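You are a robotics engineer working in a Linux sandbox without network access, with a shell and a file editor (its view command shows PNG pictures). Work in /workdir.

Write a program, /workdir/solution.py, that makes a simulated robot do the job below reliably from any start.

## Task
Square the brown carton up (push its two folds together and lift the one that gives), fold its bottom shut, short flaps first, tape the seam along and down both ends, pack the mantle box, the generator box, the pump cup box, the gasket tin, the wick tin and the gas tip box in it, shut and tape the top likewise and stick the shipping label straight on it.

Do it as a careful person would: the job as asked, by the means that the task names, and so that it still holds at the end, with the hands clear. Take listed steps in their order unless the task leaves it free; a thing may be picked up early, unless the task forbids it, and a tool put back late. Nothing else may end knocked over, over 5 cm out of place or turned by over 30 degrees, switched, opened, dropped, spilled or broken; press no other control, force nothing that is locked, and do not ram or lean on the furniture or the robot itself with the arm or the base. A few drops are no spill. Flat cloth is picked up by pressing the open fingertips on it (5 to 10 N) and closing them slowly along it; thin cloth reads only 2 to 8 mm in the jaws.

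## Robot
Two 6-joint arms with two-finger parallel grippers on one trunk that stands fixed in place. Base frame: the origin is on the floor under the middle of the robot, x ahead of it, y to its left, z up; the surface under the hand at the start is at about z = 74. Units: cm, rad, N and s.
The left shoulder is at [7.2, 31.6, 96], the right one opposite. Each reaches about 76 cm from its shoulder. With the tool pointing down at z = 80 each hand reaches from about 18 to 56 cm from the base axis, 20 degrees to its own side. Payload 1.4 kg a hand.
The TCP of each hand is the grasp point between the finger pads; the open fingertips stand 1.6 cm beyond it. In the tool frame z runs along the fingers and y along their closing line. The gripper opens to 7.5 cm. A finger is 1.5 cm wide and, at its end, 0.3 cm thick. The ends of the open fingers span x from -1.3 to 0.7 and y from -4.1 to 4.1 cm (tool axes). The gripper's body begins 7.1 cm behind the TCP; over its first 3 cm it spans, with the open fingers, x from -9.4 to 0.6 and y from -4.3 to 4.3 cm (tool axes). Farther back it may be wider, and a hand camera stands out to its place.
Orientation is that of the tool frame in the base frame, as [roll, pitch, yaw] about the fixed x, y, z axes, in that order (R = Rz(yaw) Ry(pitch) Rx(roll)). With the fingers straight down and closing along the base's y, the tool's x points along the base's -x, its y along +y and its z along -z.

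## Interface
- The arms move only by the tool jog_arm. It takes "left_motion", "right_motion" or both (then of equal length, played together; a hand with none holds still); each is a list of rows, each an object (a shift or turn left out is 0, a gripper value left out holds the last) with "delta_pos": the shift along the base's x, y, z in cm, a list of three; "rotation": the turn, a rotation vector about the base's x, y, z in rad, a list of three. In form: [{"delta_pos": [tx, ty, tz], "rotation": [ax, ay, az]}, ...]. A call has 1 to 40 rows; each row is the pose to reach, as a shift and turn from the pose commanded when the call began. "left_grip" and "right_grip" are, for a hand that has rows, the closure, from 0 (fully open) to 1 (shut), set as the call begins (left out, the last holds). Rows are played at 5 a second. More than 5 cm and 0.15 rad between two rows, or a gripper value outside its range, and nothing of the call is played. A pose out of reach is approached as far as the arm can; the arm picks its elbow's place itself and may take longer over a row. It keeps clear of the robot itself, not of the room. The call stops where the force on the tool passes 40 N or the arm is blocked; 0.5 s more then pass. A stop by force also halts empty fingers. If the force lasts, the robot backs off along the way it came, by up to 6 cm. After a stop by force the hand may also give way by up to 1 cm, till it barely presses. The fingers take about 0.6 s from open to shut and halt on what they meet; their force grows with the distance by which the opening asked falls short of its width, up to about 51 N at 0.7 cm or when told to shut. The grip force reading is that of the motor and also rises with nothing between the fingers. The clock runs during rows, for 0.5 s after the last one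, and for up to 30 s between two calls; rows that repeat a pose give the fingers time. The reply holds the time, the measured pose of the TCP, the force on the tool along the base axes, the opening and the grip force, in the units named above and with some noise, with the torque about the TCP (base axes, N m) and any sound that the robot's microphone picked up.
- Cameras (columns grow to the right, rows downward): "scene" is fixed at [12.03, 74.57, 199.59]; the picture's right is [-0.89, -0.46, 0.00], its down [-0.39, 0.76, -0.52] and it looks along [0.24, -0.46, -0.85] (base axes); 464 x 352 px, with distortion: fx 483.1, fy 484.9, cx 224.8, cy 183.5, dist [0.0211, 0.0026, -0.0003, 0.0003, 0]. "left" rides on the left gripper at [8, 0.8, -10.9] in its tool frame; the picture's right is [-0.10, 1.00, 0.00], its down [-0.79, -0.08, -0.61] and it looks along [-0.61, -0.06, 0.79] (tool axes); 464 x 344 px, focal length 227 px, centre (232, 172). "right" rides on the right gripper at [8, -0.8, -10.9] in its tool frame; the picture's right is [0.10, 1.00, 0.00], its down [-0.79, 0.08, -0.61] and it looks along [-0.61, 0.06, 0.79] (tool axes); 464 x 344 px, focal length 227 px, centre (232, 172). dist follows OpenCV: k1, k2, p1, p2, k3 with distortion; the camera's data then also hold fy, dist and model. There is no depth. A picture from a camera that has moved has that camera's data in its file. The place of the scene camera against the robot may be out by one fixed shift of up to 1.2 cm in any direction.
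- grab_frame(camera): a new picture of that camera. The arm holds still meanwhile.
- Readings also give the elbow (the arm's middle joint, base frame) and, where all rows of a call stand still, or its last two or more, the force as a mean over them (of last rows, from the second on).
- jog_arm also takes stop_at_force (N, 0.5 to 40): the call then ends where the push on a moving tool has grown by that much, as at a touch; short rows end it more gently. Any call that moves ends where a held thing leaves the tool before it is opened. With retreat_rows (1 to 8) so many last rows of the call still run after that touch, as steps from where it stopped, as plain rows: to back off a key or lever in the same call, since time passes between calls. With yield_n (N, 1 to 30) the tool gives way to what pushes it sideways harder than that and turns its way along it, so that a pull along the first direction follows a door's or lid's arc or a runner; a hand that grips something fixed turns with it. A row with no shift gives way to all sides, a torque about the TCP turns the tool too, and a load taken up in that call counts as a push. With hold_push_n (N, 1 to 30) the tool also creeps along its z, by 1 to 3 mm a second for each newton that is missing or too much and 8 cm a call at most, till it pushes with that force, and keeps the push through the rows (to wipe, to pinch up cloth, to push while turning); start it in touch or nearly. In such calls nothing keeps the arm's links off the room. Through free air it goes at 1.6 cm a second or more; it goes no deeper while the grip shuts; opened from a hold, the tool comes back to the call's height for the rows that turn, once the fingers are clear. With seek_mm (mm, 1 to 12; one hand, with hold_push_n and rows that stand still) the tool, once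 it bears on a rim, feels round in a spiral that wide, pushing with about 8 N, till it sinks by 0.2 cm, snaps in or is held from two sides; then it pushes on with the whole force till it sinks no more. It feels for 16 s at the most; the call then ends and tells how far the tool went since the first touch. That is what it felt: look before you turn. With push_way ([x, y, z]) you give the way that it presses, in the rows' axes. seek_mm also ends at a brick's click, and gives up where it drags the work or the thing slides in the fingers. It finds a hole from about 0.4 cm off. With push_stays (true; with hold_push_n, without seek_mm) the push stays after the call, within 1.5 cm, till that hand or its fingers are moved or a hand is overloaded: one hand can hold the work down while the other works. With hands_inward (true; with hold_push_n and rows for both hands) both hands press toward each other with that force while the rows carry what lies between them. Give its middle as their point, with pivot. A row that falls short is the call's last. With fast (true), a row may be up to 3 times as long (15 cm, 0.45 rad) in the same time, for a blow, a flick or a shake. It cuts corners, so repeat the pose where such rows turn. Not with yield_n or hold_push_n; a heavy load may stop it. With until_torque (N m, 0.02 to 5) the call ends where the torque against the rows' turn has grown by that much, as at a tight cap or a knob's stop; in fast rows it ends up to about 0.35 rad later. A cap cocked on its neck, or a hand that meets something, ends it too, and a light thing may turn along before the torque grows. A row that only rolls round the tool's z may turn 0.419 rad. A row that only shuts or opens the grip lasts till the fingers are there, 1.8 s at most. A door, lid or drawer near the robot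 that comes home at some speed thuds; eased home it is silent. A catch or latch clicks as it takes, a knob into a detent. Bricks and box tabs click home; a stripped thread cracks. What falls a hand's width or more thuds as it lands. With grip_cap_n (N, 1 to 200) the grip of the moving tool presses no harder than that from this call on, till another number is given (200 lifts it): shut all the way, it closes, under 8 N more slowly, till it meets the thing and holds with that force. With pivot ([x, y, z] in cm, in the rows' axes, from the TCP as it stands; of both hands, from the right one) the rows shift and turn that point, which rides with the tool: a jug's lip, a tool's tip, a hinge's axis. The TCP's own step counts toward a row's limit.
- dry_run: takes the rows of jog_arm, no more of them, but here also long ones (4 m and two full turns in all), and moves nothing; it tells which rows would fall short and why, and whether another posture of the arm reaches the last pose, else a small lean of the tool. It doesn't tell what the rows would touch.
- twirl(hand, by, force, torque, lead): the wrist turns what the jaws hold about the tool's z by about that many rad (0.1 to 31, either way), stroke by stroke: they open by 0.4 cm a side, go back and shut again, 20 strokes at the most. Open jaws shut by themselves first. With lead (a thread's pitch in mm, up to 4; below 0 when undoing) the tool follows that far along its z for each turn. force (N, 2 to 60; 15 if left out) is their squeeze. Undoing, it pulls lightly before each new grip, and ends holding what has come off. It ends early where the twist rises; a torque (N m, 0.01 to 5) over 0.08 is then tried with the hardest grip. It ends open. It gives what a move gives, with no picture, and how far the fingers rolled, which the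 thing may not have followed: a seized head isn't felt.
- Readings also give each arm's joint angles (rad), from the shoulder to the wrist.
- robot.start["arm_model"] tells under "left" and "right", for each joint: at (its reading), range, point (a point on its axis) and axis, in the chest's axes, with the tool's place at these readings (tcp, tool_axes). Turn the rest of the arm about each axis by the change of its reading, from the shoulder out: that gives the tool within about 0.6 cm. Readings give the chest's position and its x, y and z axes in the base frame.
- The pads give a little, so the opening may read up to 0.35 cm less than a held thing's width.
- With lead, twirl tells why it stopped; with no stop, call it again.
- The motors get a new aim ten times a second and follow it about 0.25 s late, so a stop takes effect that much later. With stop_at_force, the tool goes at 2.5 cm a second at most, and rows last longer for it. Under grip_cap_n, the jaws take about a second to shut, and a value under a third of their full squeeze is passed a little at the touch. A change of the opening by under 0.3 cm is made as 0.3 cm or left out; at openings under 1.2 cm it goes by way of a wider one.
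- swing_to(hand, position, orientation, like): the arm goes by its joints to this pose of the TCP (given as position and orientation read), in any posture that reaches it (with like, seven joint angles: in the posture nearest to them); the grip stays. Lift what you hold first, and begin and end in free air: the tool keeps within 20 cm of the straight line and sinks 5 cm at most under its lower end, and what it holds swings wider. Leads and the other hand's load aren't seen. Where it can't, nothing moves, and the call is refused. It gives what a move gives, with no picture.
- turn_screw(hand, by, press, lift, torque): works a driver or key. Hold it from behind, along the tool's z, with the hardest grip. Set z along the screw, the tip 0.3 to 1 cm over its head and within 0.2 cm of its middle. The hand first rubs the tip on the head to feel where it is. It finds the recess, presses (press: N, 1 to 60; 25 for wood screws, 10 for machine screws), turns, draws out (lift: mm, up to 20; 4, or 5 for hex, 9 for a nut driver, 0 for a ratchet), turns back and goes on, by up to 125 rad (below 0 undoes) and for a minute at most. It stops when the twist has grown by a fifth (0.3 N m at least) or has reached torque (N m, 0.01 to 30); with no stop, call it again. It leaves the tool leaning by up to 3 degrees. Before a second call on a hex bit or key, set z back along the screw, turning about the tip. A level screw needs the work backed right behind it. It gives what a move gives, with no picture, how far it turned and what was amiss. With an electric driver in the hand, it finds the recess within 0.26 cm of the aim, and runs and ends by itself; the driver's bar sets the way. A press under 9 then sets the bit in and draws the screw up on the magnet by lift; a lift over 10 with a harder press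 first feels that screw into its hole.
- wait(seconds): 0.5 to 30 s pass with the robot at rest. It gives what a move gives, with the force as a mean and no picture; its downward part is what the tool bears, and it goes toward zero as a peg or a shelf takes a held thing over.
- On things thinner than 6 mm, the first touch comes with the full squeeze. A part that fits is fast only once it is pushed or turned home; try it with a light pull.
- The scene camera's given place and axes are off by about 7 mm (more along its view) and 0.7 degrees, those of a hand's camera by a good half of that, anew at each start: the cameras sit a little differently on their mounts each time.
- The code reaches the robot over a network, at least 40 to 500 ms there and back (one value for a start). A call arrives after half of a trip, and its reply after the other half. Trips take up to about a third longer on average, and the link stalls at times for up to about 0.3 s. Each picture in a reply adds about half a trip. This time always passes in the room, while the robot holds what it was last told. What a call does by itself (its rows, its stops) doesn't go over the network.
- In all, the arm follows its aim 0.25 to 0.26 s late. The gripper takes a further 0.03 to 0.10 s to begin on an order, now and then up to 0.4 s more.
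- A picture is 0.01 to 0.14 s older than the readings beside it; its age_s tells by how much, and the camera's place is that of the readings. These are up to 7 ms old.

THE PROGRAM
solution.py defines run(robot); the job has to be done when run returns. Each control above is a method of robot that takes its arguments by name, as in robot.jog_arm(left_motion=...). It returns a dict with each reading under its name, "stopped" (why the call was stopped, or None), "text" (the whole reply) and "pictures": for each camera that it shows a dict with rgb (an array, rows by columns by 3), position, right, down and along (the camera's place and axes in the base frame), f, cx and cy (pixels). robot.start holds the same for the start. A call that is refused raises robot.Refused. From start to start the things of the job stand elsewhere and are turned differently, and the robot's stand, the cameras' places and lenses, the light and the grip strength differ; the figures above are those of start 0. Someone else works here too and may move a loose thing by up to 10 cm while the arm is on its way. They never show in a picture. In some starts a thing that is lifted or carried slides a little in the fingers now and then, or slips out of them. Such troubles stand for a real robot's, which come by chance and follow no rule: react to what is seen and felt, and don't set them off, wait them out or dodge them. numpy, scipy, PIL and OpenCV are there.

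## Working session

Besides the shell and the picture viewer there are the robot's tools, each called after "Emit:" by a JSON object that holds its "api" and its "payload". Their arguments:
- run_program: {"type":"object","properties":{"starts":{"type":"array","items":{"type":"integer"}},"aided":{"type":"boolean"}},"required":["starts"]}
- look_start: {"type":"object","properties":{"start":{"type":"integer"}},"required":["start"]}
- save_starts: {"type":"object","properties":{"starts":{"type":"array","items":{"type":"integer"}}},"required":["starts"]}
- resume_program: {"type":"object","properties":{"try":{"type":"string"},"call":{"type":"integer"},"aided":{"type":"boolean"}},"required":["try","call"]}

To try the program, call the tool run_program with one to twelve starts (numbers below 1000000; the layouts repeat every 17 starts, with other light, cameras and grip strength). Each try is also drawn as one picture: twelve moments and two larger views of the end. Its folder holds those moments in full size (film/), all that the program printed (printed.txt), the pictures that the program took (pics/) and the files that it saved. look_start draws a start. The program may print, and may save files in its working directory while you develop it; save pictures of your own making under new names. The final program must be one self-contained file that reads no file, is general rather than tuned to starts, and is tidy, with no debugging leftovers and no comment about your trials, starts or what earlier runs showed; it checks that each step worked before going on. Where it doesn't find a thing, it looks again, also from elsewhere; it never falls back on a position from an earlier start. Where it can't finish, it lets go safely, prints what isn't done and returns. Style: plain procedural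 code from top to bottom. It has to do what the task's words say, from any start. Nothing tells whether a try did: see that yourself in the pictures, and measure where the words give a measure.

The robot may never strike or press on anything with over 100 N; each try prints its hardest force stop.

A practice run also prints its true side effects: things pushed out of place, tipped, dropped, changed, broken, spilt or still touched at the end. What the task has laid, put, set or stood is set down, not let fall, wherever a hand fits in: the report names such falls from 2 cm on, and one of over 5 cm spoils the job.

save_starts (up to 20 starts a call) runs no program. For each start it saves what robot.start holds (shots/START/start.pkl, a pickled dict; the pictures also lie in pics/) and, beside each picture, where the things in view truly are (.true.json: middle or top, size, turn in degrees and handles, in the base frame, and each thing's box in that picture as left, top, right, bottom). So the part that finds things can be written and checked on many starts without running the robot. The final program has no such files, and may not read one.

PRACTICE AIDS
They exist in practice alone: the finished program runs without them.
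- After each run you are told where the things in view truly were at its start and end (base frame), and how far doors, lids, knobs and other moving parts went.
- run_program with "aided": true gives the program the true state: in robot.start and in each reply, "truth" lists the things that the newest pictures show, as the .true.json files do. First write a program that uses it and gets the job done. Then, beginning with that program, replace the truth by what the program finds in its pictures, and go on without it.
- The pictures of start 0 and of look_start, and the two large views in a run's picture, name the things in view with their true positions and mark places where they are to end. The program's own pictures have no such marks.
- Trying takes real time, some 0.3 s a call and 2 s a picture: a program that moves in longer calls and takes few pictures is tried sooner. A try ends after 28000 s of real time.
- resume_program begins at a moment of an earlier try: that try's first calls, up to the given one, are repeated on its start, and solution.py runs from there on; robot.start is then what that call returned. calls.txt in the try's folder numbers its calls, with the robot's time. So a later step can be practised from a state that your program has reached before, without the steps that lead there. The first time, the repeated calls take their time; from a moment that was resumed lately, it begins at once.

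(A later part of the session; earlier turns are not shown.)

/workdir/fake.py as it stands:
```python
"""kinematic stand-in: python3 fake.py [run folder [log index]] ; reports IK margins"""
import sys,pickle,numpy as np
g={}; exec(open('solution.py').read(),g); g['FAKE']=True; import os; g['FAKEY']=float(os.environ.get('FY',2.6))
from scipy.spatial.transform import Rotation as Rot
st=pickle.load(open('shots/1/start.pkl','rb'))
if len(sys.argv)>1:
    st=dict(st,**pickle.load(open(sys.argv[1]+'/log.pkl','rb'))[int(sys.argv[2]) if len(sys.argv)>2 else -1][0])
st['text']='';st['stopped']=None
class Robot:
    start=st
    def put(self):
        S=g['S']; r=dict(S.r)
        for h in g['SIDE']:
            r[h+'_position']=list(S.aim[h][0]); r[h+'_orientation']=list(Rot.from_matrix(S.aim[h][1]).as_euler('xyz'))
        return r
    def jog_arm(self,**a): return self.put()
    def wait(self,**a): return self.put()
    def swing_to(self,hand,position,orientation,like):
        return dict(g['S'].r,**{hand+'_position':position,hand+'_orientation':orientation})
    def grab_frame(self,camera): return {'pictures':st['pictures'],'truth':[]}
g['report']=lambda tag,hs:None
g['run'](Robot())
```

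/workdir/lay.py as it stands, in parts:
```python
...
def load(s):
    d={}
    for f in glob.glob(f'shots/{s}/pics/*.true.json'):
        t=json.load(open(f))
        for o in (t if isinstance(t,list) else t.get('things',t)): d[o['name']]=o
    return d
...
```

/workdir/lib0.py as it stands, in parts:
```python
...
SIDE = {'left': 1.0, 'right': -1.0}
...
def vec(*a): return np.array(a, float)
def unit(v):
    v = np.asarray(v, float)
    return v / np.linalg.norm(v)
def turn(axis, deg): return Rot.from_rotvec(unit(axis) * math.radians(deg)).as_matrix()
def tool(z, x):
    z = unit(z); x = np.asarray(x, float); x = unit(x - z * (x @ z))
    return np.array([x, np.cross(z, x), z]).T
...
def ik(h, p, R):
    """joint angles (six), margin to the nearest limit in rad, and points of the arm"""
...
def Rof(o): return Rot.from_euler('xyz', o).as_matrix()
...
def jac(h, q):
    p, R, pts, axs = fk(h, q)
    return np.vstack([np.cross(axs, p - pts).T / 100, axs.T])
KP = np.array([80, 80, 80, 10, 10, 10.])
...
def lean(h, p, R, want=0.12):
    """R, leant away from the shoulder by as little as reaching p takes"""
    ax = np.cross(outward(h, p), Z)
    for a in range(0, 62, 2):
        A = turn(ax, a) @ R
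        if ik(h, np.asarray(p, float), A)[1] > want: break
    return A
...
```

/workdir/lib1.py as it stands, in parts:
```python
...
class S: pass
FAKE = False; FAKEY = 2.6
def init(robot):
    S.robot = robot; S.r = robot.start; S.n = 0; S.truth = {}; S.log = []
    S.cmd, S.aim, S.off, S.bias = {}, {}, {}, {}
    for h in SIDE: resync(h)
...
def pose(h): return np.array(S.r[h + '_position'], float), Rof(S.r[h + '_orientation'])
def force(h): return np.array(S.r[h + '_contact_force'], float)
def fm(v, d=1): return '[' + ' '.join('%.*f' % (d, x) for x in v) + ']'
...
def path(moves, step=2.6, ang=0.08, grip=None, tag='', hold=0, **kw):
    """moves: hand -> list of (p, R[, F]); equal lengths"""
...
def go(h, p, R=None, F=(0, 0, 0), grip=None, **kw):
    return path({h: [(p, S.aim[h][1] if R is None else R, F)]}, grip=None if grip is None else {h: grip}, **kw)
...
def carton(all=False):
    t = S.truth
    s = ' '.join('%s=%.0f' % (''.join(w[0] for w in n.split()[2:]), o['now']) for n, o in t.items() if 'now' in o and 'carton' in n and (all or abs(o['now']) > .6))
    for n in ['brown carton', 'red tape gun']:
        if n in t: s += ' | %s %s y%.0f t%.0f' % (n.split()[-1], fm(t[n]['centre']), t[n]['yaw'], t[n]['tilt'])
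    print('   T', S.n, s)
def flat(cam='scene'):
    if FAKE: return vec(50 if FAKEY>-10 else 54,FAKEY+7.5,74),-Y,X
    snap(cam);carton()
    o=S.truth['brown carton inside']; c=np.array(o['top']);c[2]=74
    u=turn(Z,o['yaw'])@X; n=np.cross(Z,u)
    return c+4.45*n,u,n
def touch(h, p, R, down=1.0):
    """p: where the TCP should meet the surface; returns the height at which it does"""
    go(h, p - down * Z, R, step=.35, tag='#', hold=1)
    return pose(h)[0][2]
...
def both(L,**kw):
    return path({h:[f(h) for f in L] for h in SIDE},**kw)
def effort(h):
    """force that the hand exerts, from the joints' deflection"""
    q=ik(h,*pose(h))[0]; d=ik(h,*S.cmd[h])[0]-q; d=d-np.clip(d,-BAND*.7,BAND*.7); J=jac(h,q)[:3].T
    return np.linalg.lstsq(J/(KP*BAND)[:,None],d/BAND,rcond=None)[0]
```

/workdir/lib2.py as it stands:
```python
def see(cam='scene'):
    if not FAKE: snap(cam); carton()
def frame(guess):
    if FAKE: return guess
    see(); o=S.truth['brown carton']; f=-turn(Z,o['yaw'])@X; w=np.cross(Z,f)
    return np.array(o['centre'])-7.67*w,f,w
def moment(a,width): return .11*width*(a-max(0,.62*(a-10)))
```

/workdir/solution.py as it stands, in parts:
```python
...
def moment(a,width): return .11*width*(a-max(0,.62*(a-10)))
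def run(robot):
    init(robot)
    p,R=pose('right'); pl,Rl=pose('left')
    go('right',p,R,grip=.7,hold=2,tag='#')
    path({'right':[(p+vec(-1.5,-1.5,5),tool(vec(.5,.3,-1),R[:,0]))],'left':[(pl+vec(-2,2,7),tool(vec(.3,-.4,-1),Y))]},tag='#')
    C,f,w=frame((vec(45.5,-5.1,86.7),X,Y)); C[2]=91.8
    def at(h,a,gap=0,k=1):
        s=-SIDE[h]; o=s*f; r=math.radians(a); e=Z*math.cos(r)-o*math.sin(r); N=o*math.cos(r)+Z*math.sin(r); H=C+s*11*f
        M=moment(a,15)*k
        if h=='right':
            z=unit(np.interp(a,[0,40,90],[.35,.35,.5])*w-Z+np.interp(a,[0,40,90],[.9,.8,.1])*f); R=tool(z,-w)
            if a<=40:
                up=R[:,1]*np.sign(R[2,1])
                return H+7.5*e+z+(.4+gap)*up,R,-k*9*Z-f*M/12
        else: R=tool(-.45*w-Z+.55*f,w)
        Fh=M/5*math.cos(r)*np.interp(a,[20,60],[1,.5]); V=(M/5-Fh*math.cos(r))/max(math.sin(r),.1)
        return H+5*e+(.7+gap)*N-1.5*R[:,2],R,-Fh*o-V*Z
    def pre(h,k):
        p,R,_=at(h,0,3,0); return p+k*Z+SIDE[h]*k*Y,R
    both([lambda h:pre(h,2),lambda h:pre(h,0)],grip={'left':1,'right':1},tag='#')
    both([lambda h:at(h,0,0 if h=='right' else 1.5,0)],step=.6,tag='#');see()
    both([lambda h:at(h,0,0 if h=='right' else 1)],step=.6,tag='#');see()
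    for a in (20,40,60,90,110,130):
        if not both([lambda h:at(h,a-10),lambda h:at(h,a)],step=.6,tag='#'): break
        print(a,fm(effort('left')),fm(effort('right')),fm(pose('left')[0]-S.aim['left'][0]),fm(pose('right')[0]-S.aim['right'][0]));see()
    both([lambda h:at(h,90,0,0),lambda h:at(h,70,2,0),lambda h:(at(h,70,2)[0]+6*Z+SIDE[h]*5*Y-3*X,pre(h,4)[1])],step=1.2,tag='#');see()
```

```bash
cd /workdir; python3 - <<'E'
import pickle,numpy as np,glob
exec(open('lib0.py').read())
np.set_printoptions(precision=3,suppress=True,linewidth=200)
L=pickle.load(open('runs/057_start1/log.pkl','rb'))
for i in (3,4,5):
    r,c,a=L[i];h='right'
    q=np.delete(np.array(r[h+'_joint angles']),2)
    qa=ik(h,*a[h][:2])[0]; qc=ik(h,*c[h])[0]; qm=ik(h,np.array(r[h+'_position']),Rof(r[h+'_orientation']))[0]
    print('aim',qa,'\ncmd',qc,'\nmeas',q,'\nikm ',qm, '\nJtF/KP',jac(h,qa)[:3].T@a[h][2]/KP, r[h+'_contact_force'],r[h+'_wrist_torque'])
    W=np.r_[r[h+'_contact_force'],r[h+'_wrist_torque']]
    print('from reading',-jac(h,q).T@W/KP,'\n')
E
```

```text
aim [ 0.567  0.59   1.257  0.538  1.719 -1.143] 
cmd [ 0.572  0.577  1.266  0.533  1.724 -1.136] 
meas [ 0.527  0.639  1.203  0.522  1.632 -1.183] 
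ikm  [ 0.528  0.64   1.199  0.523  1.633 -1.182] 
JtF/KP [0. 0. 0. 0. 0. 0.] [1.9, -0.2, -0.1] [-0.08, 0.1, 0.07]
from reading [ 0.006 -0.003  0.002  0.014 -0.009  0.013] 

aim [ 0.567  0.59   1.257  0.538  1.719 -1.143] 
cmd [ 0.572  0.638  1.311  0.665  1.682 -1.109] 
meas [ 0.529  0.641  1.206  0.525  1.632 -1.178] 
ikm  [ 0.53   0.641  1.206  0.526  1.631 -1.177] 
JtF/KP [ 0.     0.061  0.045  0.132 -0.042  0.026] [5.4, 2.8, 8.5] [-0.14, 0.22, 0.08]
from reading [-0.003  0.055  0.054  0.215 -0.01   0.051] 

aim [ 0.593  0.515  1.375  0.521  1.719 -1.114] 
cmd [ 0.603  0.56   1.432  0.672  1.669 -1.075] 
meas [ 0.557  0.56   1.344  0.539  1.623 -1.152] 
ikm  [ 0.556  0.56   1.344  0.539  1.623 -1.152] 
JtF/KP [ 0.006  0.058  0.048  0.156 -0.053  0.032] [5.7, 2.3, 7.3] [-0.16, 0.03, 0.03]
from reading [ 0.003  0.047  0.051  0.208 -0.033  0.05 ] 
```

```bash
cd /workdir
cat > mk.py <<'E'
"""python3 mk.py [run folder, last stage done [, stage to stop after]] -> solution.py"""
import sys,pickle,base64,os,py_compile
src=''.join(open(f).read() for f in ('lib0.py','lib1.py','lib2.py','job.py'))
blob=None; a=sys.argv[1:]
if a and a[0].startswith('runs'):
    st=pickle.load(open(a[0]+'/states.pkl','rb'))[a[1]]; a=a[2:]
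    blob=base64.b64encode(pickle.dumps(st)).decode(); print('resume call',st['n'])
src+='\nBLOB=%r\nSTOP=%r\n'%(blob,a[0] if a else None)+'''
def run(robot):
    import base64
    init(robot); names=[f.__name__ for f in STAGES]; k=0; states={}
    if BLOB:
        st=pickle.loads(base64.b64decode(BLOB)); k=names.index(st.pop('stage'))+1; r=st.pop('r')
        for a,v in st.items(): setattr(S,a,v)
        if FAKE: S.r=dict(S.r,**r)
    for f in STAGES[k:]:
        print('--',f.__name__,S.n); f()
        states[f.__name__]=pickle.loads(pickle.dumps(dict({a:getattr(S,a) for a in ('cmd','aim','off','bias','n','W')},stage=f.__name__,r={k:v for k,v in S.r.items() if k not in ('pictures','arm_model','truth')})))
        if not FAKE: pickle.dump(states,open('states.pkl','wb'))
        if f.__name__==STOP: break
'''
open('solution.py','w').write(src); py_compile.compile('solution.py',doraise=True)
os.system('python3 fake.py 2>&1 | grep -E "MARGIN|Error|line|CLOSE"')
E
sed -i 's/S.log = \[\]/S.log = []; S.W = {}/' lib1.py
cat > job.py <<'E'
PS=-12
def flapframe(u,n,b):
    b,ps=np.radians([b,PS]); d=n*np.cos(b)-Z*np.sin(b)
    return tool(d*np.cos(ps)+u*np.sin(ps),u)
def hook():
    c,u,n=flat(); S.W.update(c=c,u=u,n=n)
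    P=tool(-Z+.5*n+.75*u,-n)
    def ap(z): return c+9*u+1.5*n+Z*z-1.5*P[:,2]
    R=flapframe(u,n,30)
    def at(nn,z,w=7.5,R=R): return c+14*u+nn*n+Z*z-1.6*R[:,2]+(w/2+.3)*R[:,1]*np.sign(R[2,1])-.5*R[:,0]
    path({'left':[(ap(14)-10*u,P),(ap(3.5),P)],'right':[(at(-12,12)+6*u,R),(at(-14,3),R)]},tag='#',grip={'left':1,'right':0})
    path({'left':[(ap(.5),P),(ap(.5),P,-12*Z)]},step=.4,tag='#')
    zr=touch('right',at(-14,0),R)-at(0,0)[2]
    path({'right':[(at(-14,zr),R),(at(-11,zr),R)]},step=.4,tag='#')
    n0=(pose('right')[0]-at(0,0))@n
    go('right',at(n0+.1,zr+1.4),R,1*n+1*Z,step=.4,tag='#')
    go('right',at(n0+3,zr+.9),R,4*n+1*Z,step=.4,tag='#')
    n1=(pose('right')[0]-at(0,0))@n
    print('zr %.1f n0 %.1f n1 %.1f'%(zr,n0,n1))
    go('right',at(n1,zr+.7),R,step=.4,tag='#')
    path({'left':[(ap(.5),P),(ap(4),P),(ap(10)-12*u,P)]},step=2,tag='#')
    R2=flapframe(u,n,27)
    go('right',at(n1+1.2,zr+7.5,.4,R2),R2,step=1,grip=1,hold=4)
def square():
    u,n=S.W['u'],S.W['n']; gu,gn=13.5,-12
    far=(pose('right')[0]-gu*u+23.8*n)*[1,1,0]+74*Z
    def at(h,t,push=0,back=0,up=0):
        pit=np.interp(t,[60,100],[15,0]); T=turn(-u,pit); N,M=T@n,T@Z
        a=u*math.cos(math.radians(t))+M*math.sin(math.radians(t))
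        fold=far-12.9*N+(np.interp(t,[35,90],[0,13])-11.2)*u+.35*M
        G=fold+15*a+(gu-4)*u+gn*N+np.interp(t,[0,30],[1.8,1])*M; C=fold-2*N
        F=unit(G-C)*push
        if h=='right': return G,flapframe(u,n,np.interp(t,[0,30],[27,20])+pit-15+np.interp(t,[100,130],[0,8])),-F-np.interp(t,[75,100],[0,6])*Z
        R=tool(-Z+.4*n+np.interp(t,[40,100],[.05,.8])*u,-n)
        tip=C-(.4+back)*u; tip=tip+R[:,2]*(tip[2]-74.8)/-R[2,2]
        return tip-1.5*R[:,2]+up*Z,R,F
    path({'left':[at('left',2,0,4,9),at('left',2,0,3)]},tag='#',step=1.5)
    go('left',*at('left',2,0,-.5),step=.6,tag='#')
    both([lambda h:at(h,2,12)],step=.6,tag='#')
    for t,f in ((20,14),(40,13),(60,8),(80,4),(100,2)):
        both([lambda h:at(h,t,f)],step=.8,tag='#')
        if t in (40,60): see()
    both([lambda h:at(h,118,0,5,2),lambda h:at(h,134,0,10,3)],step=.7,tag='#'); see()
    p,R,_=S.aim['left']
    path({'right':[at('right',110),at('right',90)[:2]],'left':[(p+10*Z-4*u,R),(vec(35,25,102),R)]},step=1.2,tag='#')
def stand():
    u,n=S.W['u'],S.W['n']; C=S.W['C']=vec(47,-5,74)
    p,R=S.aim['right'][:2]
    Rg=np.array([u,n,Z])@flapframe(u,n,0)
    def at(pitch,yaw): return turn(Z,-yaw)@turn(Y,pitch)@np.array([-Y,X,Z]).T@Rg
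    end=C+vec(1.5,-8.6,24.7)
    path({'right':[(p+5*Z,at(30,0)),(vec(38,(p[1]+end[1])/2,103),at(60,0)),(end+vec(-6,0,4),at(80,45)),(end+vec(-3,0,2),at(96,90))]},step=1.5,ang=.07,tag='#')
    go('right',end,turn(Y,-6)@at(96,90),step=.5,hold=2);see()
def true_up():
    B=pose('right')[0]*[1,1,0]+vec(-1.5,.7,96.5)
    L=tool(vec(.15,-.4,-1),Y)
    def at(t,gap=0): return B-11*X+11*(turn(Z,t)@X)+(.6+gap)*X-1.5*L[:,2],L
    path({'left':[(at(74,3)[0]+vec(0,2,4.5),L),at(74,3)]},tag='#',step=1.5)
    go('left',*at(108),step=.6,tag='#',hold=2);see()
    go('left',*at(85,2),step=.8,tag='#')
    p,R=S.aim['right'][:2]
    go('right',p,R,grip=.7,hold=2,tag='#')
    path({'right':[(p+vec(-1.5,-1.5,5),tool(vec(.5,.3,-1),R[:,0]))],'left':[(at(85,2)[0]+vec(-2,6,6),tool(vec(.3,-.4,-1),Y))]},tag='#');see()
def far_flap():
    C,f,w=frame((vec(47,-5,86.7),X,Y)); C[2]=91.8; H=C+11*f
    go('left',vec(32,18,102),tag='#')
    def at(a,gap=0,k=1):
        o=f; r=math.radians(a); e=Z*math.cos(r)-o*math.sin(r); N=o*math.cos(r)+Z*math.sin(r)
        z=unit(np.interp(a,[0,40,90],[.35,.35,.5])*w-Z+np.interp(a,[0,40,90],[.9,.8,.25])*f); R=tool(z,-w)
        up=R[:,1]*np.sign(R[2,1]); V=k*np.interp(a,[0,10,30,60,90,110,130],[8,10,8,9,12,15,19])
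        if a<=40: return H+7.5*e+z+(.4+gap)*up,R,-V*Z
        return H+5*e+(.5+gap)*N-1.5*z,R,-V*Z
    go('right',*at(0,3,0),grip=1,tag='#')
    go('right',*at(0,0,0),step=.6,tag='#')
    go('right',*at(0),step=.6,tag='#')
    for a in (20,40,60,80,100,120,135):
        if not path({'right':[at(a-10),at(a)]},step=.6,tag='#',hold=2): break
        print(a,fm(effort('right')),fm(pose('right')[0]-S.aim['right'][0]),fm(force('right')));see()
    path({'right':[at(110,0,.5),at(90,0,0),at(60,3,0)]},step=1.2,tag='#');see()
STAGES=[hook,square,stand,true_up,far_flap]
E
python3 mk.py
```

```text
(no output)
```

Emit:
{"api": "run_program", "payload": {"starts": [1], "aided": true}}

```text
start 1: the program ran to its end; ended at 118 s after 54 calls; force stops 0; side effects: none; picture: runs/058_start1/film.png
truly, at the start (base frame, cm): brown carton middle [51.4, 10.1, 74.2], turned -88.0 degrees; mantle box middle [43.4, 39.2, 76.7], turned 67.0 degrees; brown carton inside top [46.9, 9.9, 81.8], turned -88.0 degrees; generator box middle [63.7, 32.1, 76.4], turned 68.0 degrees; pump cup box middle [47.1, 49.1, 76.6], turned 72.0 degrees; gasket tin middle [53.0, 35.1, 76.4], turned 67.0 degrees; wick tin middle [56.9, 45.4, 76.8], turned 72.0 degrees; gas tip box middle [67.6, 42.4, 76.5], turned 72.0 degrees; shipping label middle [54.4, -39.9, 82.7], turned -89.0 degrees; brown carton back bottom flap middle [43.0, -5.2, 75.1], turned to 0.0 degrees (shut 90.0, open 0.0); brown carton front bottom flap middle [42.5, 9.8, 74.2], turned to 0.0 degrees (shut 90.0, open 0.0); brown carton left bottom flap middle [42.8, 13.3, 74.8], turned to 0.0 degrees (shut 90.0, open 0.0); brown carton back wall middle [51.9, -4.9, 75.1], turned to 178.0 degrees (shut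 90.0, open 0.0); brown carton left wall middle [51.3, 13.6, 74.8], turned to 2.0 degrees (shut 90.0, open 0.0); brown carton back top flap middle [60.7, -4.7, 75.1], turned to 0.0 degrees (shut 90.0, open 0.0); red tape gun middle [53.5, -24.4, 78.1], turned 1.0 degrees
truly, at the end (base frame, cm): brown carton middle [44.9, 2.5, 86.6], turned -171.0 degrees; mantle box middle [43.4, 39.2, 76.7], turned 67.0 degrees; brown carton inside top [46.1, -5.1, 91.1], turned -171.0 degrees; generator box middle [63.7, 32.1, 76.4], turned 68.0 degrees; pump cup box middle [47.1, 49.1, 76.6], turned 72.0 degrees; gasket tin middle [53.0, 35.1, 76.4], turned 67.0 degrees; wick tin middle [56.9, 45.4, 76.8], turned 72.0 degrees; gas tip box middle [67.6, 42.4, 76.5], turned 72.0 degrees; shipping label middle [54.4, -39.9, 82.7], turned -89.0 degrees; brown carton left bottom flap middle [53.1, -3.8, 92.2], turned to 76.0 degrees (shut 90.0, open 0.0); brown carton back bottom flap middle [46.7, -13.2, 95.5], turned to -6.8 degrees (shut 90.0, open 0.0); brown carton front bottom flap middle [44.9, 2.5, 95.5], turned to 0.1 degrees (shut 90.0, open 0.0); brown carton left wall middle [56.8, -3.4, 86.6], turned to 87.4 degrees (shut 90.0, open 0.0); brown carton back wall middle [46.6, -12.8, 86.6], turned to 92.6 degrees (shut 90.0, open 0.0); brown carton right bottom flap middle [34.6, -6.9, 95.1], turned to -1.2 degrees (shut 90.0, open 0.0); brown carton right wall middle [34.7, -6.9, 86.6], turned to 87.4 degrees (shut 90.0, open 0.0)
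truly, parts that move: brown carton back bottom flap turns from 90 (shut) to 0 (open) degrees: 0 at the start, -17.3 to 0 on the way, -6.8 at the end; brown carton front bottom flap turns from 90 (shut) to 0 (open) degrees: 0 at the start, 0 to 0.1 on the way, 0.1 at the end; brown carton left bottom flap turns from 90 (shut) to 0 (open) degrees: 0 at the start, 0 to 130.2 on the way, 76 at the end; brown carton back wall turns from 90 (shut) to 0 (open) degrees: 178 at the start, 45 to 178 on the way, 92.6 at the end; brown carton left wall turns from 90 (shut) to 0 (open) degrees: 2 at the start, 2 to 135 on the way, 87.4 at the end; brown carton back top flap turns from 90 (shut) to 0 (open) degrees: 0 at the start, -2.3 to 1.3 on the way, -2.3 at the end; brown carton front top flap turns from 90 (shut) to 0 (open) degrees: 0 at the start, 0 to 2.1 on the way, 2.1 at the end; brown carton left top flap turns from 90 (shut) to 0 (open) degrees: 0 at the start, -1.4 to 0 on the way, -1.2 at the end
-- hook 0
   T 1 bw=178 lw=2 | carton [51.4 10.1 74.2] y-88 t0 | gun [53.5 -24.4 78.1] y1 t0
zr 0.0 n0 -11.6 n1 -9.0
10  r p[42.8 -4.3 82.7] e[0.1 -0.2 -0.0] a[-1 -0 -0] F[2 2 -3] w0.27  
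-- square 10
   T 16 bbf=-10 rbf=-1 lw=2 ltf=-1 bw=178 ftf=2
   T 18 bbf=-7 rbf=-1 lw=17 ltf=-1 bw=163 ftf=2 | carton [54.5 5.8 79.4] y-88 t21
   T 22 bbf=-10 lw=135 bw=45 ltf=-1 btf=-1 rbf=-1
-- stand 23
25  r p[46.4 -13.9 99.7] e[-2.1 -0.3 1.0] a[0 4 0] F[4 1 7] w0.27  
   T 26 bbf=-8 bw=108 rbf=1 rw=72 lw=72 | carton [50.9 1.4 87.5] y179 t89
-- true_up 26
   T 29 bbf=-6 rbf=-8 rw=104 bw=76 lw=104 | carton [42.4 1.9 87.3] y-180 t90
   T 33 bbf=-6 rbf=-1 bw=86 rw=94 lw=94 | carton [43.8 2.2 86.6] y-176 t90
-- far_flap 33
   T 34 bbf=-6 rbf=-1 bw=86 rw=94 lw=94 | carton [43.8 2.2 86.6] y-176 t90
20 [-2.5 -0.4 -6.6] [0.3 -0.1 0.1] [4.7 2.2 8.8]
   T 40 lbf=20 lw=92 bbf=-6 bw=88 ltf=-1 rbf=-1 | carton [43.8 2.1 86.6] y-176 t90
40 [-3.0 -0.6 -3.0] [-0.7 -0.4 -2.0] [4.3 1.8 4.8]
   T 42 lbf=64 bbf=-6 lw=92 bw=88 rbf=-1 ltf=-1 | carton [43.8 2.1 86.6] y-176 t90
60 [-1.9 -0.5 -3.3] [-1.2 -0.6 -2.8] [-2.3 -0.2 2.9]
   T 44 lbf=89 lw=92 bbf=-6 bw=88 ltf=-1 rbf=-1 | carton [42.5 1.5 86.6] y-176 t90
80 [-2.4 -0.7 -2.3] [-1.4 -1.0 -3.2] [-3.2 -1.3 3.5]
   T 46 lbf=111 lw=92 bw=88 bbf=-6 ltf=-1 | carton [41.8 1.1 86.6] y-176 t90
100 [0.4 0.8 -7.9] [-2.3 -1.5 -3.5] [3.8 3.5 9.9]
   T 48 lbf=124 lw=92 bw=88 bbf=-7 ltf=-1 btf=1 | carton [41.7 1.0 86.6] y-176 t90
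120 [0.6 3.0 -15.0] [-2.5 -2.4 -2.5] [0.7 1.0 17.1]
   T 50 lbf=128 lw=92 bw=88 bbf=-10 ltf=-1 btf=1 | carton [41.7 1.0 86.6] y-176 t90
135 [1.5 4.6 -19.3] [-3.2 -3.3 -1.9] [-6.0 -1.3 20.4]
   T 52 lbf=130 bw=88 lw=92 bbf=-17 ltf=-1 btf=-2 | carton [41.7 1.4 86.7] y-176 t90
   T 54 lbf=76 bbf=-7 lw=87 bw=93 rbf=-1 ltf=-1 | carton [44.9 2.5 86.6] y-171 t90
```

```bash
cd /workdir
python3 - <<'E'
s=open('job.py').read()
s=s[:s.index('def far_flap')]+'''def arc(H,o,a,rho,off=0):
    r=math.radians(a)
    return H+rho*(Z*math.cos(r)-o*math.sin(r))+off*(o*math.cos(r)+Z*math.sin(r))
def tilted(d,deg): return d*math.sin(math.radians(deg))-Z*math.cos(math.radians(deg))
def show(a,h): print(a,fm(effort(h)),fm(pose(h)[0]-S.aim[h][0]),fm(force(h),0));see()
def far_flap():
    C,f,w=frame((vec(47,-5,86.7),X,Y)); C[2]=91.8; H=C+11*f
    go('left',vec(30,18,102),tag='#')
    def at(a,gap=0,k=1):
        R=tool(tilted(f,np.interp(a,[40,100],[44,32])),-f)
        V=k*np.interp(a,[0,15,35,90,110,128],[6,7,4,3.5,5,8])
        return arc(H,f,a,7.5 if a<=40 else 5)+(1 if a<=40 else -1.5)*R[:,2]-(.7+gap)*R[:,0],R,-V*Z
    go('right',*at(0,3,0),grip=.2,tag='#')
    path({'right':[at(0,0,0),at(0)]},step=.6,tag='#')
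    for a in (30,60,90,110,128):
        if not path({'right':[at(a-10),at(a)]},step=.6,tag='#',hold=2): break
        show(a,'right')
    path({'right':[at(110,0,.5),at(90,0,0),at(60,3,0)]},step=1.2,tag='#');see()
def near_flap():
    C,f,w=frame((vec(47,-5,86.7),X,Y)); C[2]=91.8; H=C-11*f
    B=tool(.3*f+.75*w-Z,-w)
    def brace(gap,up=0): return C+(11.9+gap)*f-3*w+(up-1.8)*Z,B
    def at(a,gap=0,k=1):
        R=tool(tilted(f,np.interp(a,[40,100],[48,35])),-f)
        F=k*(np.interp(a,[0,15,40,70],[0,3,2,0])*f-np.interp(a,[0,20,50,90,110,128],[0,1,3,3.5,5,8])*Z)
        return arc(H,-f,a,5.3,.7+gap)-1.5*R[:,2],R,F
    path({'right':[brace(1,10),brace(2,4),brace(2)],'left':[(at(0,4)[0]+12*w+3*Z,at(0)[1]),at(0,3),at(0,3)]},grip={'left':.2,'right':1},tag='#',step=1.5)
    path({'right':[brace(0)],'left':[at(0)]},step=.6,tag='#');see()
    for a in (30,60,90,110,128):
        if not path({'left':[at(a-15),at(a)]},step=.6,tag='#',hold=2): break
        show(a,'left')
    path({'left':[at(110,0,.5),at(90,0,0),at(60,3,0),(at(60,3)[0]+6*Z-4*f,at(60)[1])],'right':[brace(2),brace(2,4),brace(1,8),brace(-3,13)]},step=1.2,tag='#');see()
def long_flaps():
    for h,other in (('right','left'),('left','right')):
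        C,f,w=frame((vec(47,-5,86.7),X,Y)); C[2]=92; o=-SIDE[h]*w; H=C+7.5*o-2*f
        go(other,vec(32,SIDE[other]*22-5,102),tool(vec(.5,-SIDE[other]*.4,-1),-X),tag='#')
        def at(a,gap=0,k=1):
            z=unit(np.interp(a,[40,80],[.9,.25])*o-Z+np.interp(a,[40,80],[.4,.55])*f); R=tool(z,-f); up=R[:,1]*np.sign(R[2,1])
            V=k*np.interp(a,[0,15,35,80,95],[8,10,6,6,9])
            return (arc(H,o,a,7.5)+z+(.4+gap)*up if a<=40 else arc(H,o,a,5,.5+gap)-1.5*z),R,-V*Z
        go(h,*at(0,3.5,0),grip=1,tag='#')
        path({h:[at(0,0,0),at(0)]},step=.6,tag='#')
        for a in (20,50,75,95):
            if not path({h:[at(a-10),at(a)]},step=.6,tag='#',hold=2): break
            show(a,h)
        path({h:[at(80,0,0),at(50,2,0),(at(50,2)[0]+6*Z,at(50)[1])]},step=1.2,tag='#');see()
STAGES=[hook,square,stand,true_up,far_flap,near_flap,long_flaps]
'''
open('job.py','w').write(s)
E
python3 mk.py runs/058_start1 true_up
```

```text
MARGIN -0.15 right # 34 [61.4 -5.0 101.2] [0.49 1.06 0.24 1.13 1.90 0.37]
MARGIN -0.10 right # 35 [61.0 -5.0 100.8] [0.49 1.07 0.24 1.13 1.91 0.37]
MARGIN -0.15 right # 42 [59.9 -8.0 100.0] [0.31 1.06 0.24 1.37 1.07 -1.23]
MARGIN -0.06 right # 49 [59.9 -8.0 98.0] [0.31 1.09 0.24 1.33 1.07 -1.23]
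MARGIN 0.02 right # 51 [55.4 -7.4 102.9] [0.35 0.89 0.41 1.34 1.08 -1.11]
MARGIN 0.08 left # 59 [45.3 -16.0 101.4] [0.73 0.92 0.59 0.91 1.28 0.95]
resume call 33
```

```bash
cd /workdir; python3 - <<'E'
s=open('job.py').read()
s=s.replace("*R[:,2]-(.7+gap)*R[:,0],R,-V*Z","*R[:,2]-.7*R[:,0]+gap*Z,R,-V*Z").replace("[44,32]","[47,32]")
s=s.replace("def brace(gap,up=0): return C+(11.9+gap)*f-3*w+(up-1.8)*Z,B","def brace(gap,up=0,side=0):\n        p=C+(11.9+gap)*f-(3+side)*w+(up-1.8)*Z; return p,lean('right',p,B)")
s=s.replace("[brace(1,10),brace(2,4),brace(2)]","[brace(0,11,2),brace(2,5),brace(2)]").replace("brace(2,4),brace(1,8),brace(-3,13)","brace(2,4),brace(1,8,2),brace(-3,13,6)")
s=s.replace("(.4+gap)*up if","  .4*up+gap*Z if")
open('job.py','w').write(s)
E
python3 mk.py runs/058_start1 true_up
```

```text
MARGIN 0.08 right # 34 [59.2 -5.0 102.1] [0.52 0.86 0.59 0.94 1.94 0.37]
resume call 33
```

Emit:
{"api": "resume_program", "payload": {"try": "runs/058_start1", "call": 33, "aided": true}}

```text
start 1: the program crashed; ended at 121 s after 21 calls; force stops 0; side effects: or carton right bottom is still touched; or carton left bottom is still touched; picture: runs/059_start1/film.png
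truly, at the start (base frame, cm): brown carton middle [51.4, 10.1, 74.2], turned -88.0 degrees; mantle box middle [43.4, 39.2, 76.7], turned 67.0 degrees; brown carton inside top [46.9, 9.9, 81.8], turned -88.0 degrees; generator box middle [63.7, 32.1, 76.4], turned 68.0 degrees; pump cup box middle [47.1, 49.1, 76.6], turned 72.0 degrees; gasket tin middle [53.0, 35.1, 76.4], turned 67.0 degrees; wick tin middle [56.9, 45.4, 76.8], turned 72.0 degrees; gas tip box middle [67.6, 42.4, 76.5], turned 72.0 degrees; shipping label middle [54.4, -39.9, 82.7], turned -89.0 degrees; brown carton back bottom flap middle [43.0, -5.2, 75.1], turned to 0.0 degrees (shut 90.0, open 0.0); brown carton front bottom flap middle [42.5, 9.8, 74.2], turned to 0.0 degrees (shut 90.0, open 0.0); brown carton left bottom flap middle [42.8, 13.3, 74.8], turned to 0.0 degrees (shut 90.0, open 0.0); brown carton back wall middle [51.9, -4.9, 75.1], turned to 178.0 degrees (shut 90.0, open 0.0); brown carton left wall middle [51.3, 13.6, 74.8], turned to 2.0 degrees (shut 90.0, open 0.0); brown carton back top flap middle [60.7, -4.7, 75.1], turned to 0.0 degrees (shut 90.0, open 0.0); red tape gun middle [53.5, -24.4, 78.1], turned 1.0 degrees
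truly, at the end (base frame, cm): brown carton middle [37.0, -1.1, 86.6], turned -164.0 degrees; mantle box middle [43.4, 39.2, 76.7], turned 67.0 degrees; brown carton inside top [39.1, -8.5, 91.1], turned -164.0 degrees; generator box middle [63.7, 32.1, 76.4], turned 68.0 degrees; pump cup box middle [47.1, 49.1, 76.6], turned 72.0 degrees; gasket tin middle [53.0, 35.1, 76.4], turned 67.0 degrees; wick tin middle [56.9, 45.4, 76.8], turned 72.0 degrees; gas tip box middle [67.6, 42.4, 76.5], turned 72.0 degrees; shipping label middle [54.4, -39.9, 82.7], turned -89.0 degrees; brown carton right bottom flap middle [26.9, -11.9, 95.1], turned to 8.8 degrees (shut 90.0, open 0.0); brown carton left wall middle [47.8, -5.7, 86.6], turned to 73.7 degrees (shut 90.0, open 0.0); brown carton left bottom flap middle [46.1, -5.7, 94.7], turned to 26.4 degrees (shut 90.0, open 0.0); brown carton right wall middle [26.3, -11.9, 86.6], turned to 73.7 degrees (shut 90.0, open 0.0); brown carton left top flap middle [47.9, -5.7, 78.2], turned to -1.1 degrees (shut 90.0, open 0.0); brown carton front bottom flap middle [36.9, -0.8, 95.5], turned to -5.5 degrees (shut 90.0, open 0.0); brown carton back bottom flap middle [37.2, -16.9, 95.5], turned to -6.3 degrees (shut 90.0, open 0.0)
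truly, parts that move: brown carton back bottom flap turns from 90 (shut) to 0 (open) degrees: 0 at the start, -12 to 0 on the way, -6.3 at the end; brown carton front bottom flap turns from 90 (shut) to 0 (open) degrees: 0 at the start, -5.5 to 0.1 on the way, -5.5 at the end; brown carton left bottom flap turns from 90 (shut) to 0 (open) degrees: 0 at the start, 0 to 44.1 on the way, 26.4 at the end; brown carton back wall turns from 90 (shut) to 0 (open) degrees: 178 at the start, 45 to 178 on the way, 97.3 at the end; brown carton left wall turns from 90 (shut) to 0 (open) degrees: 2 at the start, 2 to 135 on the way, 73.7 at the end; brown carton back top flap turns from 90 (shut) to 0 (open) degrees: 0 at the start, -3.1 to 0 on the way, -1.1 at the end; brown carton front top flap turns from 90 (shut) to 0 (open) degrees: 0 at the start, 0 to 3.6 on the way, 1 at the end; brown carton left top flap turns from 90 (shut) to 0 (open) degrees: 0 at the start, -1.4 to 0 on the way, -1.1 at the end
-- far_flap 33
   T 34 bbf=-6 rbf=-1 bw=86 rw=94 lw=94 | carton [43.8 2.2 86.6] y-176 t90
30 [-2.2 -0.2 -3.4] [0.8 -0.0 0.7] [4 1 5]
   T 39 lbf=24 bbf=-6 lw=93 bw=87 rbf=-1 ltf=-1 | carton [43.8 2.0 86.6] y-176 t90
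60 [-1.4 0.3 -4.0] [0.6 -0.2 0.5] [-4 -2 3]
   T 41 lbf=44 lw=89 bbf=-6 bw=91 rbf=-1 ltf=-1 | carton [43.4 2.0 86.6] y-176 t90
90 [-1.7 0.0 -4.3] [1.2 0.3 1.2] [-3 -2 5]
   T 43 lbf=39 lw=86 bbf=-6 bw=94 ltf=-1 ftf=1 | carton [41.5 1.9 86.6] y-175 t90
110 [-0.2 0.5 -8.8] [1.5 0.4 2.0] [1 1 10]
   T 45 lbf=37 lw=86 bbf=-6 bw=94 ltf=-1 ftf=1 | carton [41.5 1.9 86.6] y-175 t90
128 [-0.9 0.2 -9.8] [1.7 0.5 1.9] [-1 -1 10]
   T 47 lbf=37 lw=86 ltf=-1 bbf=-6 bw=94 ftf=1 | carton [41.5 1.9 86.6] y-175 t90
   T 49 lbf=22 lw=85 bbf=-6 bw=95 ltf=-1 rbf=-1 | carton [37.4 1.1 86.6] y-172 t90
-- near_flap 49
   T 50 lbf=22 lw=85 bbf=-6 bw=95 ltf=-1 rbf=-1 | carton [37.4 1.1 86.6] y-172 t90
   T 53 rbf=5 lw=83 lbf=25 rw=83 ltf=-1 bbf=-6 | carton [36.3 0.4 86.7] y-172 t90
54 # l p[26.5 -7.9 97.8] e[-2.0 -0.0 0.1] a[1 1 -0] F[-3 -6 3] w6.05  left hand out of reach, approached as far as the arm can: row 3 (row 3: the arm would meet the other arm; short by 0.7 cm and 0.017 rad)
Traceback (most recent call last):
  File "solution.py", line 335, in run
    print('--',f.__name__,S.n); f()
                                ~^^
  File "solution.py", line 307, in near_flap
    path({'left':[at(110,0,.5),at(90,0,0),at(60,3,0),(at(60,3)[0]+6*Z-4*f,at(60)[1])],'right':[brace(2),brace(2,4),brace(1,8,2),brace(-3,13,6)]},step=1.2,tag='#');see()
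    ~~~~^^^^^^^^^^^^^^^^^^^^^^^^^^^^^^^^^^^^^^^^^^^^^^^^^^^^^^^^^^^^^^^^^^^^^^^^^^^^^^^^^^^^^^^^^^^^^^^^^^^^^^^^^^^^^^^^^^^^^^^^^^^^^^^^^^^^^^^^^^^^^^^^^^^^^^^^^^
  File "solution.py", line 118, in path
    if m < -.03 and not FAKE: raise RuntimeError('IK %s %s %s %s' % (h, tag, fm(p), fm(q, 2)))
                              ^^^^^^^^^^^^^^^^^^^^^^^^^^^^^^^^^^^^^^^^^^^^^^^^^^^^^^^^^^^^^^^^
RuntimeError: IK left # [25.3 -8.3 104.7] [1.30 0.59 0.85 1.58 2.32 1.39]
```

```bash
cd /workdir; python3 - <<'E'
s=open('job.py').read()
s=s.replace("[0,15,35,90,110,128],[6,7,4,3.5,5,8]","[0,15,35,60,90,110],[8,10,8,9,11,13]").replace("for a in (30,60,90,110,128):\n        if not path({'right'","for a in (20,40,60,85,108):\n        if not path({'right'").replace("[at(110,0,.5),at(90,0,0),at(60,3,0)]},step=1.2,tag='#');see()\ndef near","[at(100,0,.4),at(90,0,0),at(80,4,0),at(80,9,0)]},step=1.2,tag='#');see()\ndef near")
s=s.replace("[0,20,50,90,110,128],[0,1,3,3.5,5,8]","[0,20,50,90,110],[0,3,8,10,13]").replace("for a in (30,60,90,110,128):\n        if not path({'left'","for a in (20,40,60,85,108):\n        if not path({'left'")
s=s.replace("def show(a,h): print(a,fm(effort(h)),fm(pose(h)[0]-S.aim[h][0]),fm(force(h),0));see()","def show(a,h): print(a,fm(effort(h),0),fm(pose(h)[0]-S.aim[h][0]),end='');see()")
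open('job.py','w').write(s)
s=open('lib1.py').read()
s=s.replace("(all or abs(o['now']) > .6))","'back wall' not in n and (all or abs(o['now']) > 2.6))")
open('lib1.py','w').write(s)
E
python3 mk.py runs/058_start1 true_up near_flap
```

```text
MARGIN 0.08 right # 34 [59.2 -5.0 102.1] [0.52 0.86 0.59 0.94 1.94 0.37]
resume call 33
```

Emit:
{"api": "resume_program", "payload": {"try": "runs/058_start1", "call": 33, "aided": true}}

```text
start 1: the program ran to its end; ended at 137 s after 32 calls; force stops 0; side effects: none; picture: runs/060_start1/film.png
truly, at the start (base frame, cm): brown carton middle [51.4, 10.1, 74.2], turned -88.0 degrees; mantle box middle [43.4, 39.2, 76.7], turned 67.0 degrees; brown carton inside top [46.9, 9.9, 81.8], turned -88.0 degrees; generator box middle [63.7, 32.1, 76.4], turned 68.0 degrees; pump cup box middle [47.1, 49.1, 76.6], turned 72.0 degrees; gasket tin middle [53.0, 35.1, 76.4], turned 67.0 degrees; wick tin middle [56.9, 45.4, 76.8], turned 72.0 degrees; gas tip box middle [67.6, 42.4, 76.5], turned 72.0 degrees; shipping label middle [54.4, -39.9, 82.7], turned -89.0 degrees; brown carton back bottom flap middle [43.0, -5.2, 75.1], turned to 0.0 degrees (shut 90.0, open 0.0); brown carton front bottom flap middle [42.5, 9.8, 74.2], turned to 0.0 degrees (shut 90.0, open 0.0); brown carton left bottom flap middle [42.8, 13.3, 74.8], turned to 0.0 degrees (shut 90.0, open 0.0); brown carton back wall middle [51.9, -4.9, 75.1], turned to 178.0 degrees (shut 90.0, open 0.0); brown carton left wall middle [51.3, 13.6, 74.8], turned to 2.0 degrees (shut 90.0, open 0.0); brown carton back top flap middle [60.7, -4.7, 75.1], turned to 0.0 degrees (shut 90.0, open 0.0); red tape gun middle [53.5, -24.4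, 78.1], turned 1.0 degrees
truly, at the end (base frame, cm): brown carton middle [39.7, -0.6, 86.6], turned -157.0 degrees; mantle box middle [43.4, 39.2, 76.7], turned 67.0 degrees; brown carton inside top [42.7, -7.7, 91.1], turned -157.0 degrees; generator box middle [63.7, 32.1, 76.4], turned 68.0 degrees; pump cup box middle [47.1, 49.1, 76.6], turned 72.0 degrees; gasket tin middle [53.0, 35.1, 76.4], turned 67.0 degrees; wick tin middle [56.9, 45.4, 76.8], turned 72.0 degrees; gas tip box middle [67.6, 42.4, 76.5], turned 72.0 degrees; shipping label middle [54.4, -39.9, 82.7], turned -89.0 degrees; brown carton back bottom flap middle [39.0, -16.3, 95.5], turned to -6.5 degrees (shut 90.0, open 0.0); brown carton right bottom flap middle [29.2, -12.5, 95.1], turned to 4.2 degrees (shut 90.0, open 0.0); brown carton left bottom flap middle [48.6, -3.9, 95.0], turned to 15.5 degrees (shut 90.0, open 0.0); brown carton front bottom flap middle [39.6, -0.3, 95.5], turned to -5.3 degrees (shut 90.0, open 0.0); brown carton back wall middle [38.8, -15.9, 86.6], turned to 117.0 degrees (shut 90.0, open 0.0); brown carton right wall middle [29.0, -12.5, 86.6], turned to 63.0 degrees (shut 90.0, open 0.0); brown carton left wall middle [49.6, -4.0, 86.6], turned to 63.0 degrees (shut 90.0, open 0.0)
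truly, parts that move: brown carton back bottom flap turns from 90 (shut) to 0 (open) degrees: 0 at the start, -7.9 to 0 on the way, -6.5 at the end; brown carton front bottom flap turns from 90 (shut) to 0 (open) degrees: 0 at the start, -17.6 to 0.1 on the way, -5.3 at the end; brown carton left bottom flap turns from 90 (shut) to 0 (open) degrees: 0 at the start, 0 to 44.3 on the way, 15.5 at the end; brown carton back wall turns from 90 (shut) to 0 (open) degrees: 178 at the start, 86.5 to 178 on the way, 117 at the end; brown carton left wall turns from 90 (shut) to 0 (open) degrees: 2 at the start, 2 to 93.5 on the way, 63 at the end; brown carton back top flap turns from 90 (shut) to 0 (open) degrees: 0 at the start, 0 to 0 on the way, 0 at the end; brown carton right bottom flap turns from 90 (shut) to 0 (open) degrees: -1.3 at the start, -1.3 to 15.6 on the way, 4.2 at the end; brown carton right wall turns from 90 (shut) to 0 (open) degrees: 93.5 at the start, 51.3 to 93.5 on the way, 63 at the end
-- far_flap 33
   T 34 bbf=-6 rw=94 lw=94 | carton [43.8 2.2 86.6] y-176 t90
20 [-1 -0 -8] [0.1 -0.1 0.2]   T 39 lbf=19 lw=93 bbf=-6 | carton [43.8 2.0 86.6] y-176 t90
40 [-3 -1 -2] [-0.5 -0.6 -2.0]   T 41 lbf=44 lw=91 bbf=-6 | carton [42.2 1.6 86.6] y-176 t90
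60 [-2 -0 -6] [-0.1 -0.5 -1.2]   T 43 lbf=41 lw=88 bbf=-6 | carton [40.8 1.5 86.6] y-175 t90
85 [-2 -0 -9] [0.6 -0.0 -0.2]   T 45 lbf=37 lw=86 bbf=-6 | carton [40.4 1.7 86.6] y-175 t90
108 [-1 0 -12] [1.2 0.2 0.4]   T 47 lbf=36 lw=86 bbf=-6 | carton [40.4 1.7 86.6] y-175 t90
   T 49 lbf=22 lw=85 bbf=-6 rw=85 | carton [37.3 1.2 86.6] y-173 t90
-- near_flap 49
   T 50 lbf=22 lw=85 bbf=-6 rw=85 | carton [37.3 1.2 86.6] y-173 t90
   T 53 rbf=5 lw=83 lbf=24 rw=83 bbf=-6 | carton [36.6 0.8 86.7] y-174 t90
20 [3 0 -2] [-0.7 0.4 -0.9]   T 55 rbf=10 lw=72 lbf=26 rw=72 fbf=-6 bbf=-6 | carton [37.4 -1.1 86.7] y-164 t90
40 [4 -0 -3] [-1.7 0.8 -1.8]   T 57 lw=65 rbf=8 lbf=27 rw=65 fbf=-10 bbf=-6 | carton [38.1 -1.7 87.2] y-159 t92
60 [4 -0 -4] [-2.7 0.6 -2.9]   T 59 lw=61 lbf=28 rbf=9 rw=61 fbf=-13 bbf=-6 | carton [38.9 -2.0 87.3] y-157 t93
85 [4 -1 -9] [-2.8 0.8 -1.7]   T 61 lw=56 lbf=29 rbf=16 rw=56 fbf=-16 bbf=-7 | carton [40.2 -2.2 86.7] y-158 t90
108 [5 0 -17] [-2.2 -0.5 -0.2]   T 63 lw=51 lbf=28 rbf=15 rw=51 fbf=-18 bbf=-8 | carton [40.7 -2.9 86.7] y-153 t91
   T 65 bbf=-6 rbf=4 lbf=16 fbf=-5 rw=63 lw=63 | carton [39.7 -0.6 86.6] y-157 t90
```

```bash
cd /workdir
python3 - <<'E'
s=open('job.py').read()
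s=s[:s.index('def far_flap')]+'''def brace(h,H,o,gap=0,up=0):
    """closed fingertips against the wall under the crease H, whose outward normal is o"""
    w=np.cross(Z,o); side=w*np.sign(w[1])*SIDE[h] if abs(o[0])>.7 else -X
    if o[0]>.7:
        p=H+(.9+gap)*o+2*side+(up-1.8)*Z; return p,lean(h,p,tool(.3*o-.75*side-Z,side))
    R=tool(-1.3*o-.6*side-Z,-Z)
    return H+(.6+gap)*o+(up-.7)*Z-1.5*R[:,2],R
def push(h,H,o,a,gap=0,k=1,wide=1):
    R=tool(tilted(-o,np.interp(a,[40,100],[50,38])),o)
    F=-k*wide*(np.interp(a,[0,15,40,70],[0,3,3,0])*o+np.interp(a,[0,20,50,90,110],[0,3,7,9,12])*Z)
    return arc(H,o,a,5.2,.7+gap)-1.5*R[:,2],R,F
def far_flap():
    C,f,w=frame((vec(47,-5,86.7),X,Y)); C[2]=91.8; H=C+11*f
    def at(a,gap=0,k=1):
        z=unit(np.interp(a,[0,40,90],[.35,.35,.4])*w-Z+np.interp(a,[0,40,90],[.95,.9,.25])*f); R=tool(z,-w)
        up=R[:,1]*np.sign(R[2,1]); V=k*np.interp(a,[0,10,30,60,90,110],[8,10,8,9,11,13])
        return (arc(H,f,a,7.5)+z+.4*up if a<=40 else arc(H,f,a,5,.5)-1.5*z)+gap*Z,R,-V*Z
    path({'left':[brace('left',C-11*f,-f,4,10),brace('left',C-11*f,-f,2.5)]},tag='#')
    path({'right':[at(0,3,0)],'left':[brace('left',C-11*f,-f,0)]},grip={'right':1,'left':1},tag='#')
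    path({'right':[at(0,0,0),at(0)]},step=.6,tag='#')
    for a in (30,60,85,108):
        if not path({'right':[at(b) for b in (a-20,a-10,a)]},step=.6,tag='#',hold=2): break
        show(a,'right')
    path({'right':[at(100,0,.4),at(90,0,0),at(80,4,0),at(60,7,0)]},step=1.2,tag='#');see()
def fold(h,b,H,o,B,top,wide):
    """hand h folds the flap on crease H while hand b braces the crease B"""
    over=lambda p,R,*F:(p*[1,1,0]+104*Z,R)
    path({h:[over(*push(h,H,o,0,4)),push(h,H,o,0,3)],b:[brace(b,B,-o,2,10),brace(b,B,-o,2.5)]},grip={h:.2,b:1},tag='#',step=1.8)
    path({b:[brace(b,B,-o)],h:[push(h,H,o,0)]},step=.6,tag='#')
    for a in top:
        if not path({h:[push(h,H,o,c,wide=wide) for c in (a-20,a-10,a)]},step=.6,tag='#',hold=2): break
        show(a,h)
    path({h:[push(h,H,o,85,0,0),push(h,H,o,50,2,0),over(*push(h,H,o,20,3))],b:[brace(b,B,-o,2),brace(b,B,-o,2,5),brace(b,B,-o,2,10)]},step=1.5,tag='#');see()
def near_flap():
    C,f,w=frame((vec(47,-5,86.7),X,Y)); C[2]=91.8
    fold('left','right',C-11*f,-f,C+11*f,(30,60,85,108),1)
def front_flap():
    C,f,w=frame((vec(47,-5,86.7),X,Y)); C[2]=92.1
    go('left',C+vec(-12,16,12),tag='#');go('right',C+vec(0,-14,12),tag='#')
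    fold('left','right',C+7.5*w,w,C-7.5*w,(20,45,70,92),1.3)
def back_flap():
    C,f,w=frame((vec(47,-5,86.7),X,Y)); C[2]=92.1
    fold('right','left',C-7.5*w,-w,C+7.5*w,(20,45,70,92),1.3)
STAGES=[hook,square,stand,true_up,far_flap,near_flap,front_flap,back_flap]
'''
open('job.py','w').write(s)
E
python3 mk.py runs/058_start1 true_up
```

```text
MARGIN -0.04 right # 57 [47.0 -18.3 104.0] [0.04 0.58 0.93 1.58 0.70 -1.50]
20 [0 4 -4] [0.0 0.0 0.0]45 [0 4 -9] [0.0 0.0 0.0]70 [0 -0 -10] [0.0 0.0 0.0]92 [0 0 -12] [0.0 0.0 0.0]MARGIN 0.06 right # 63 [47.0 -15.3 104.0] [0.12 0.56 0.97 1.48 0.71 -1.39]
resume call 33
```

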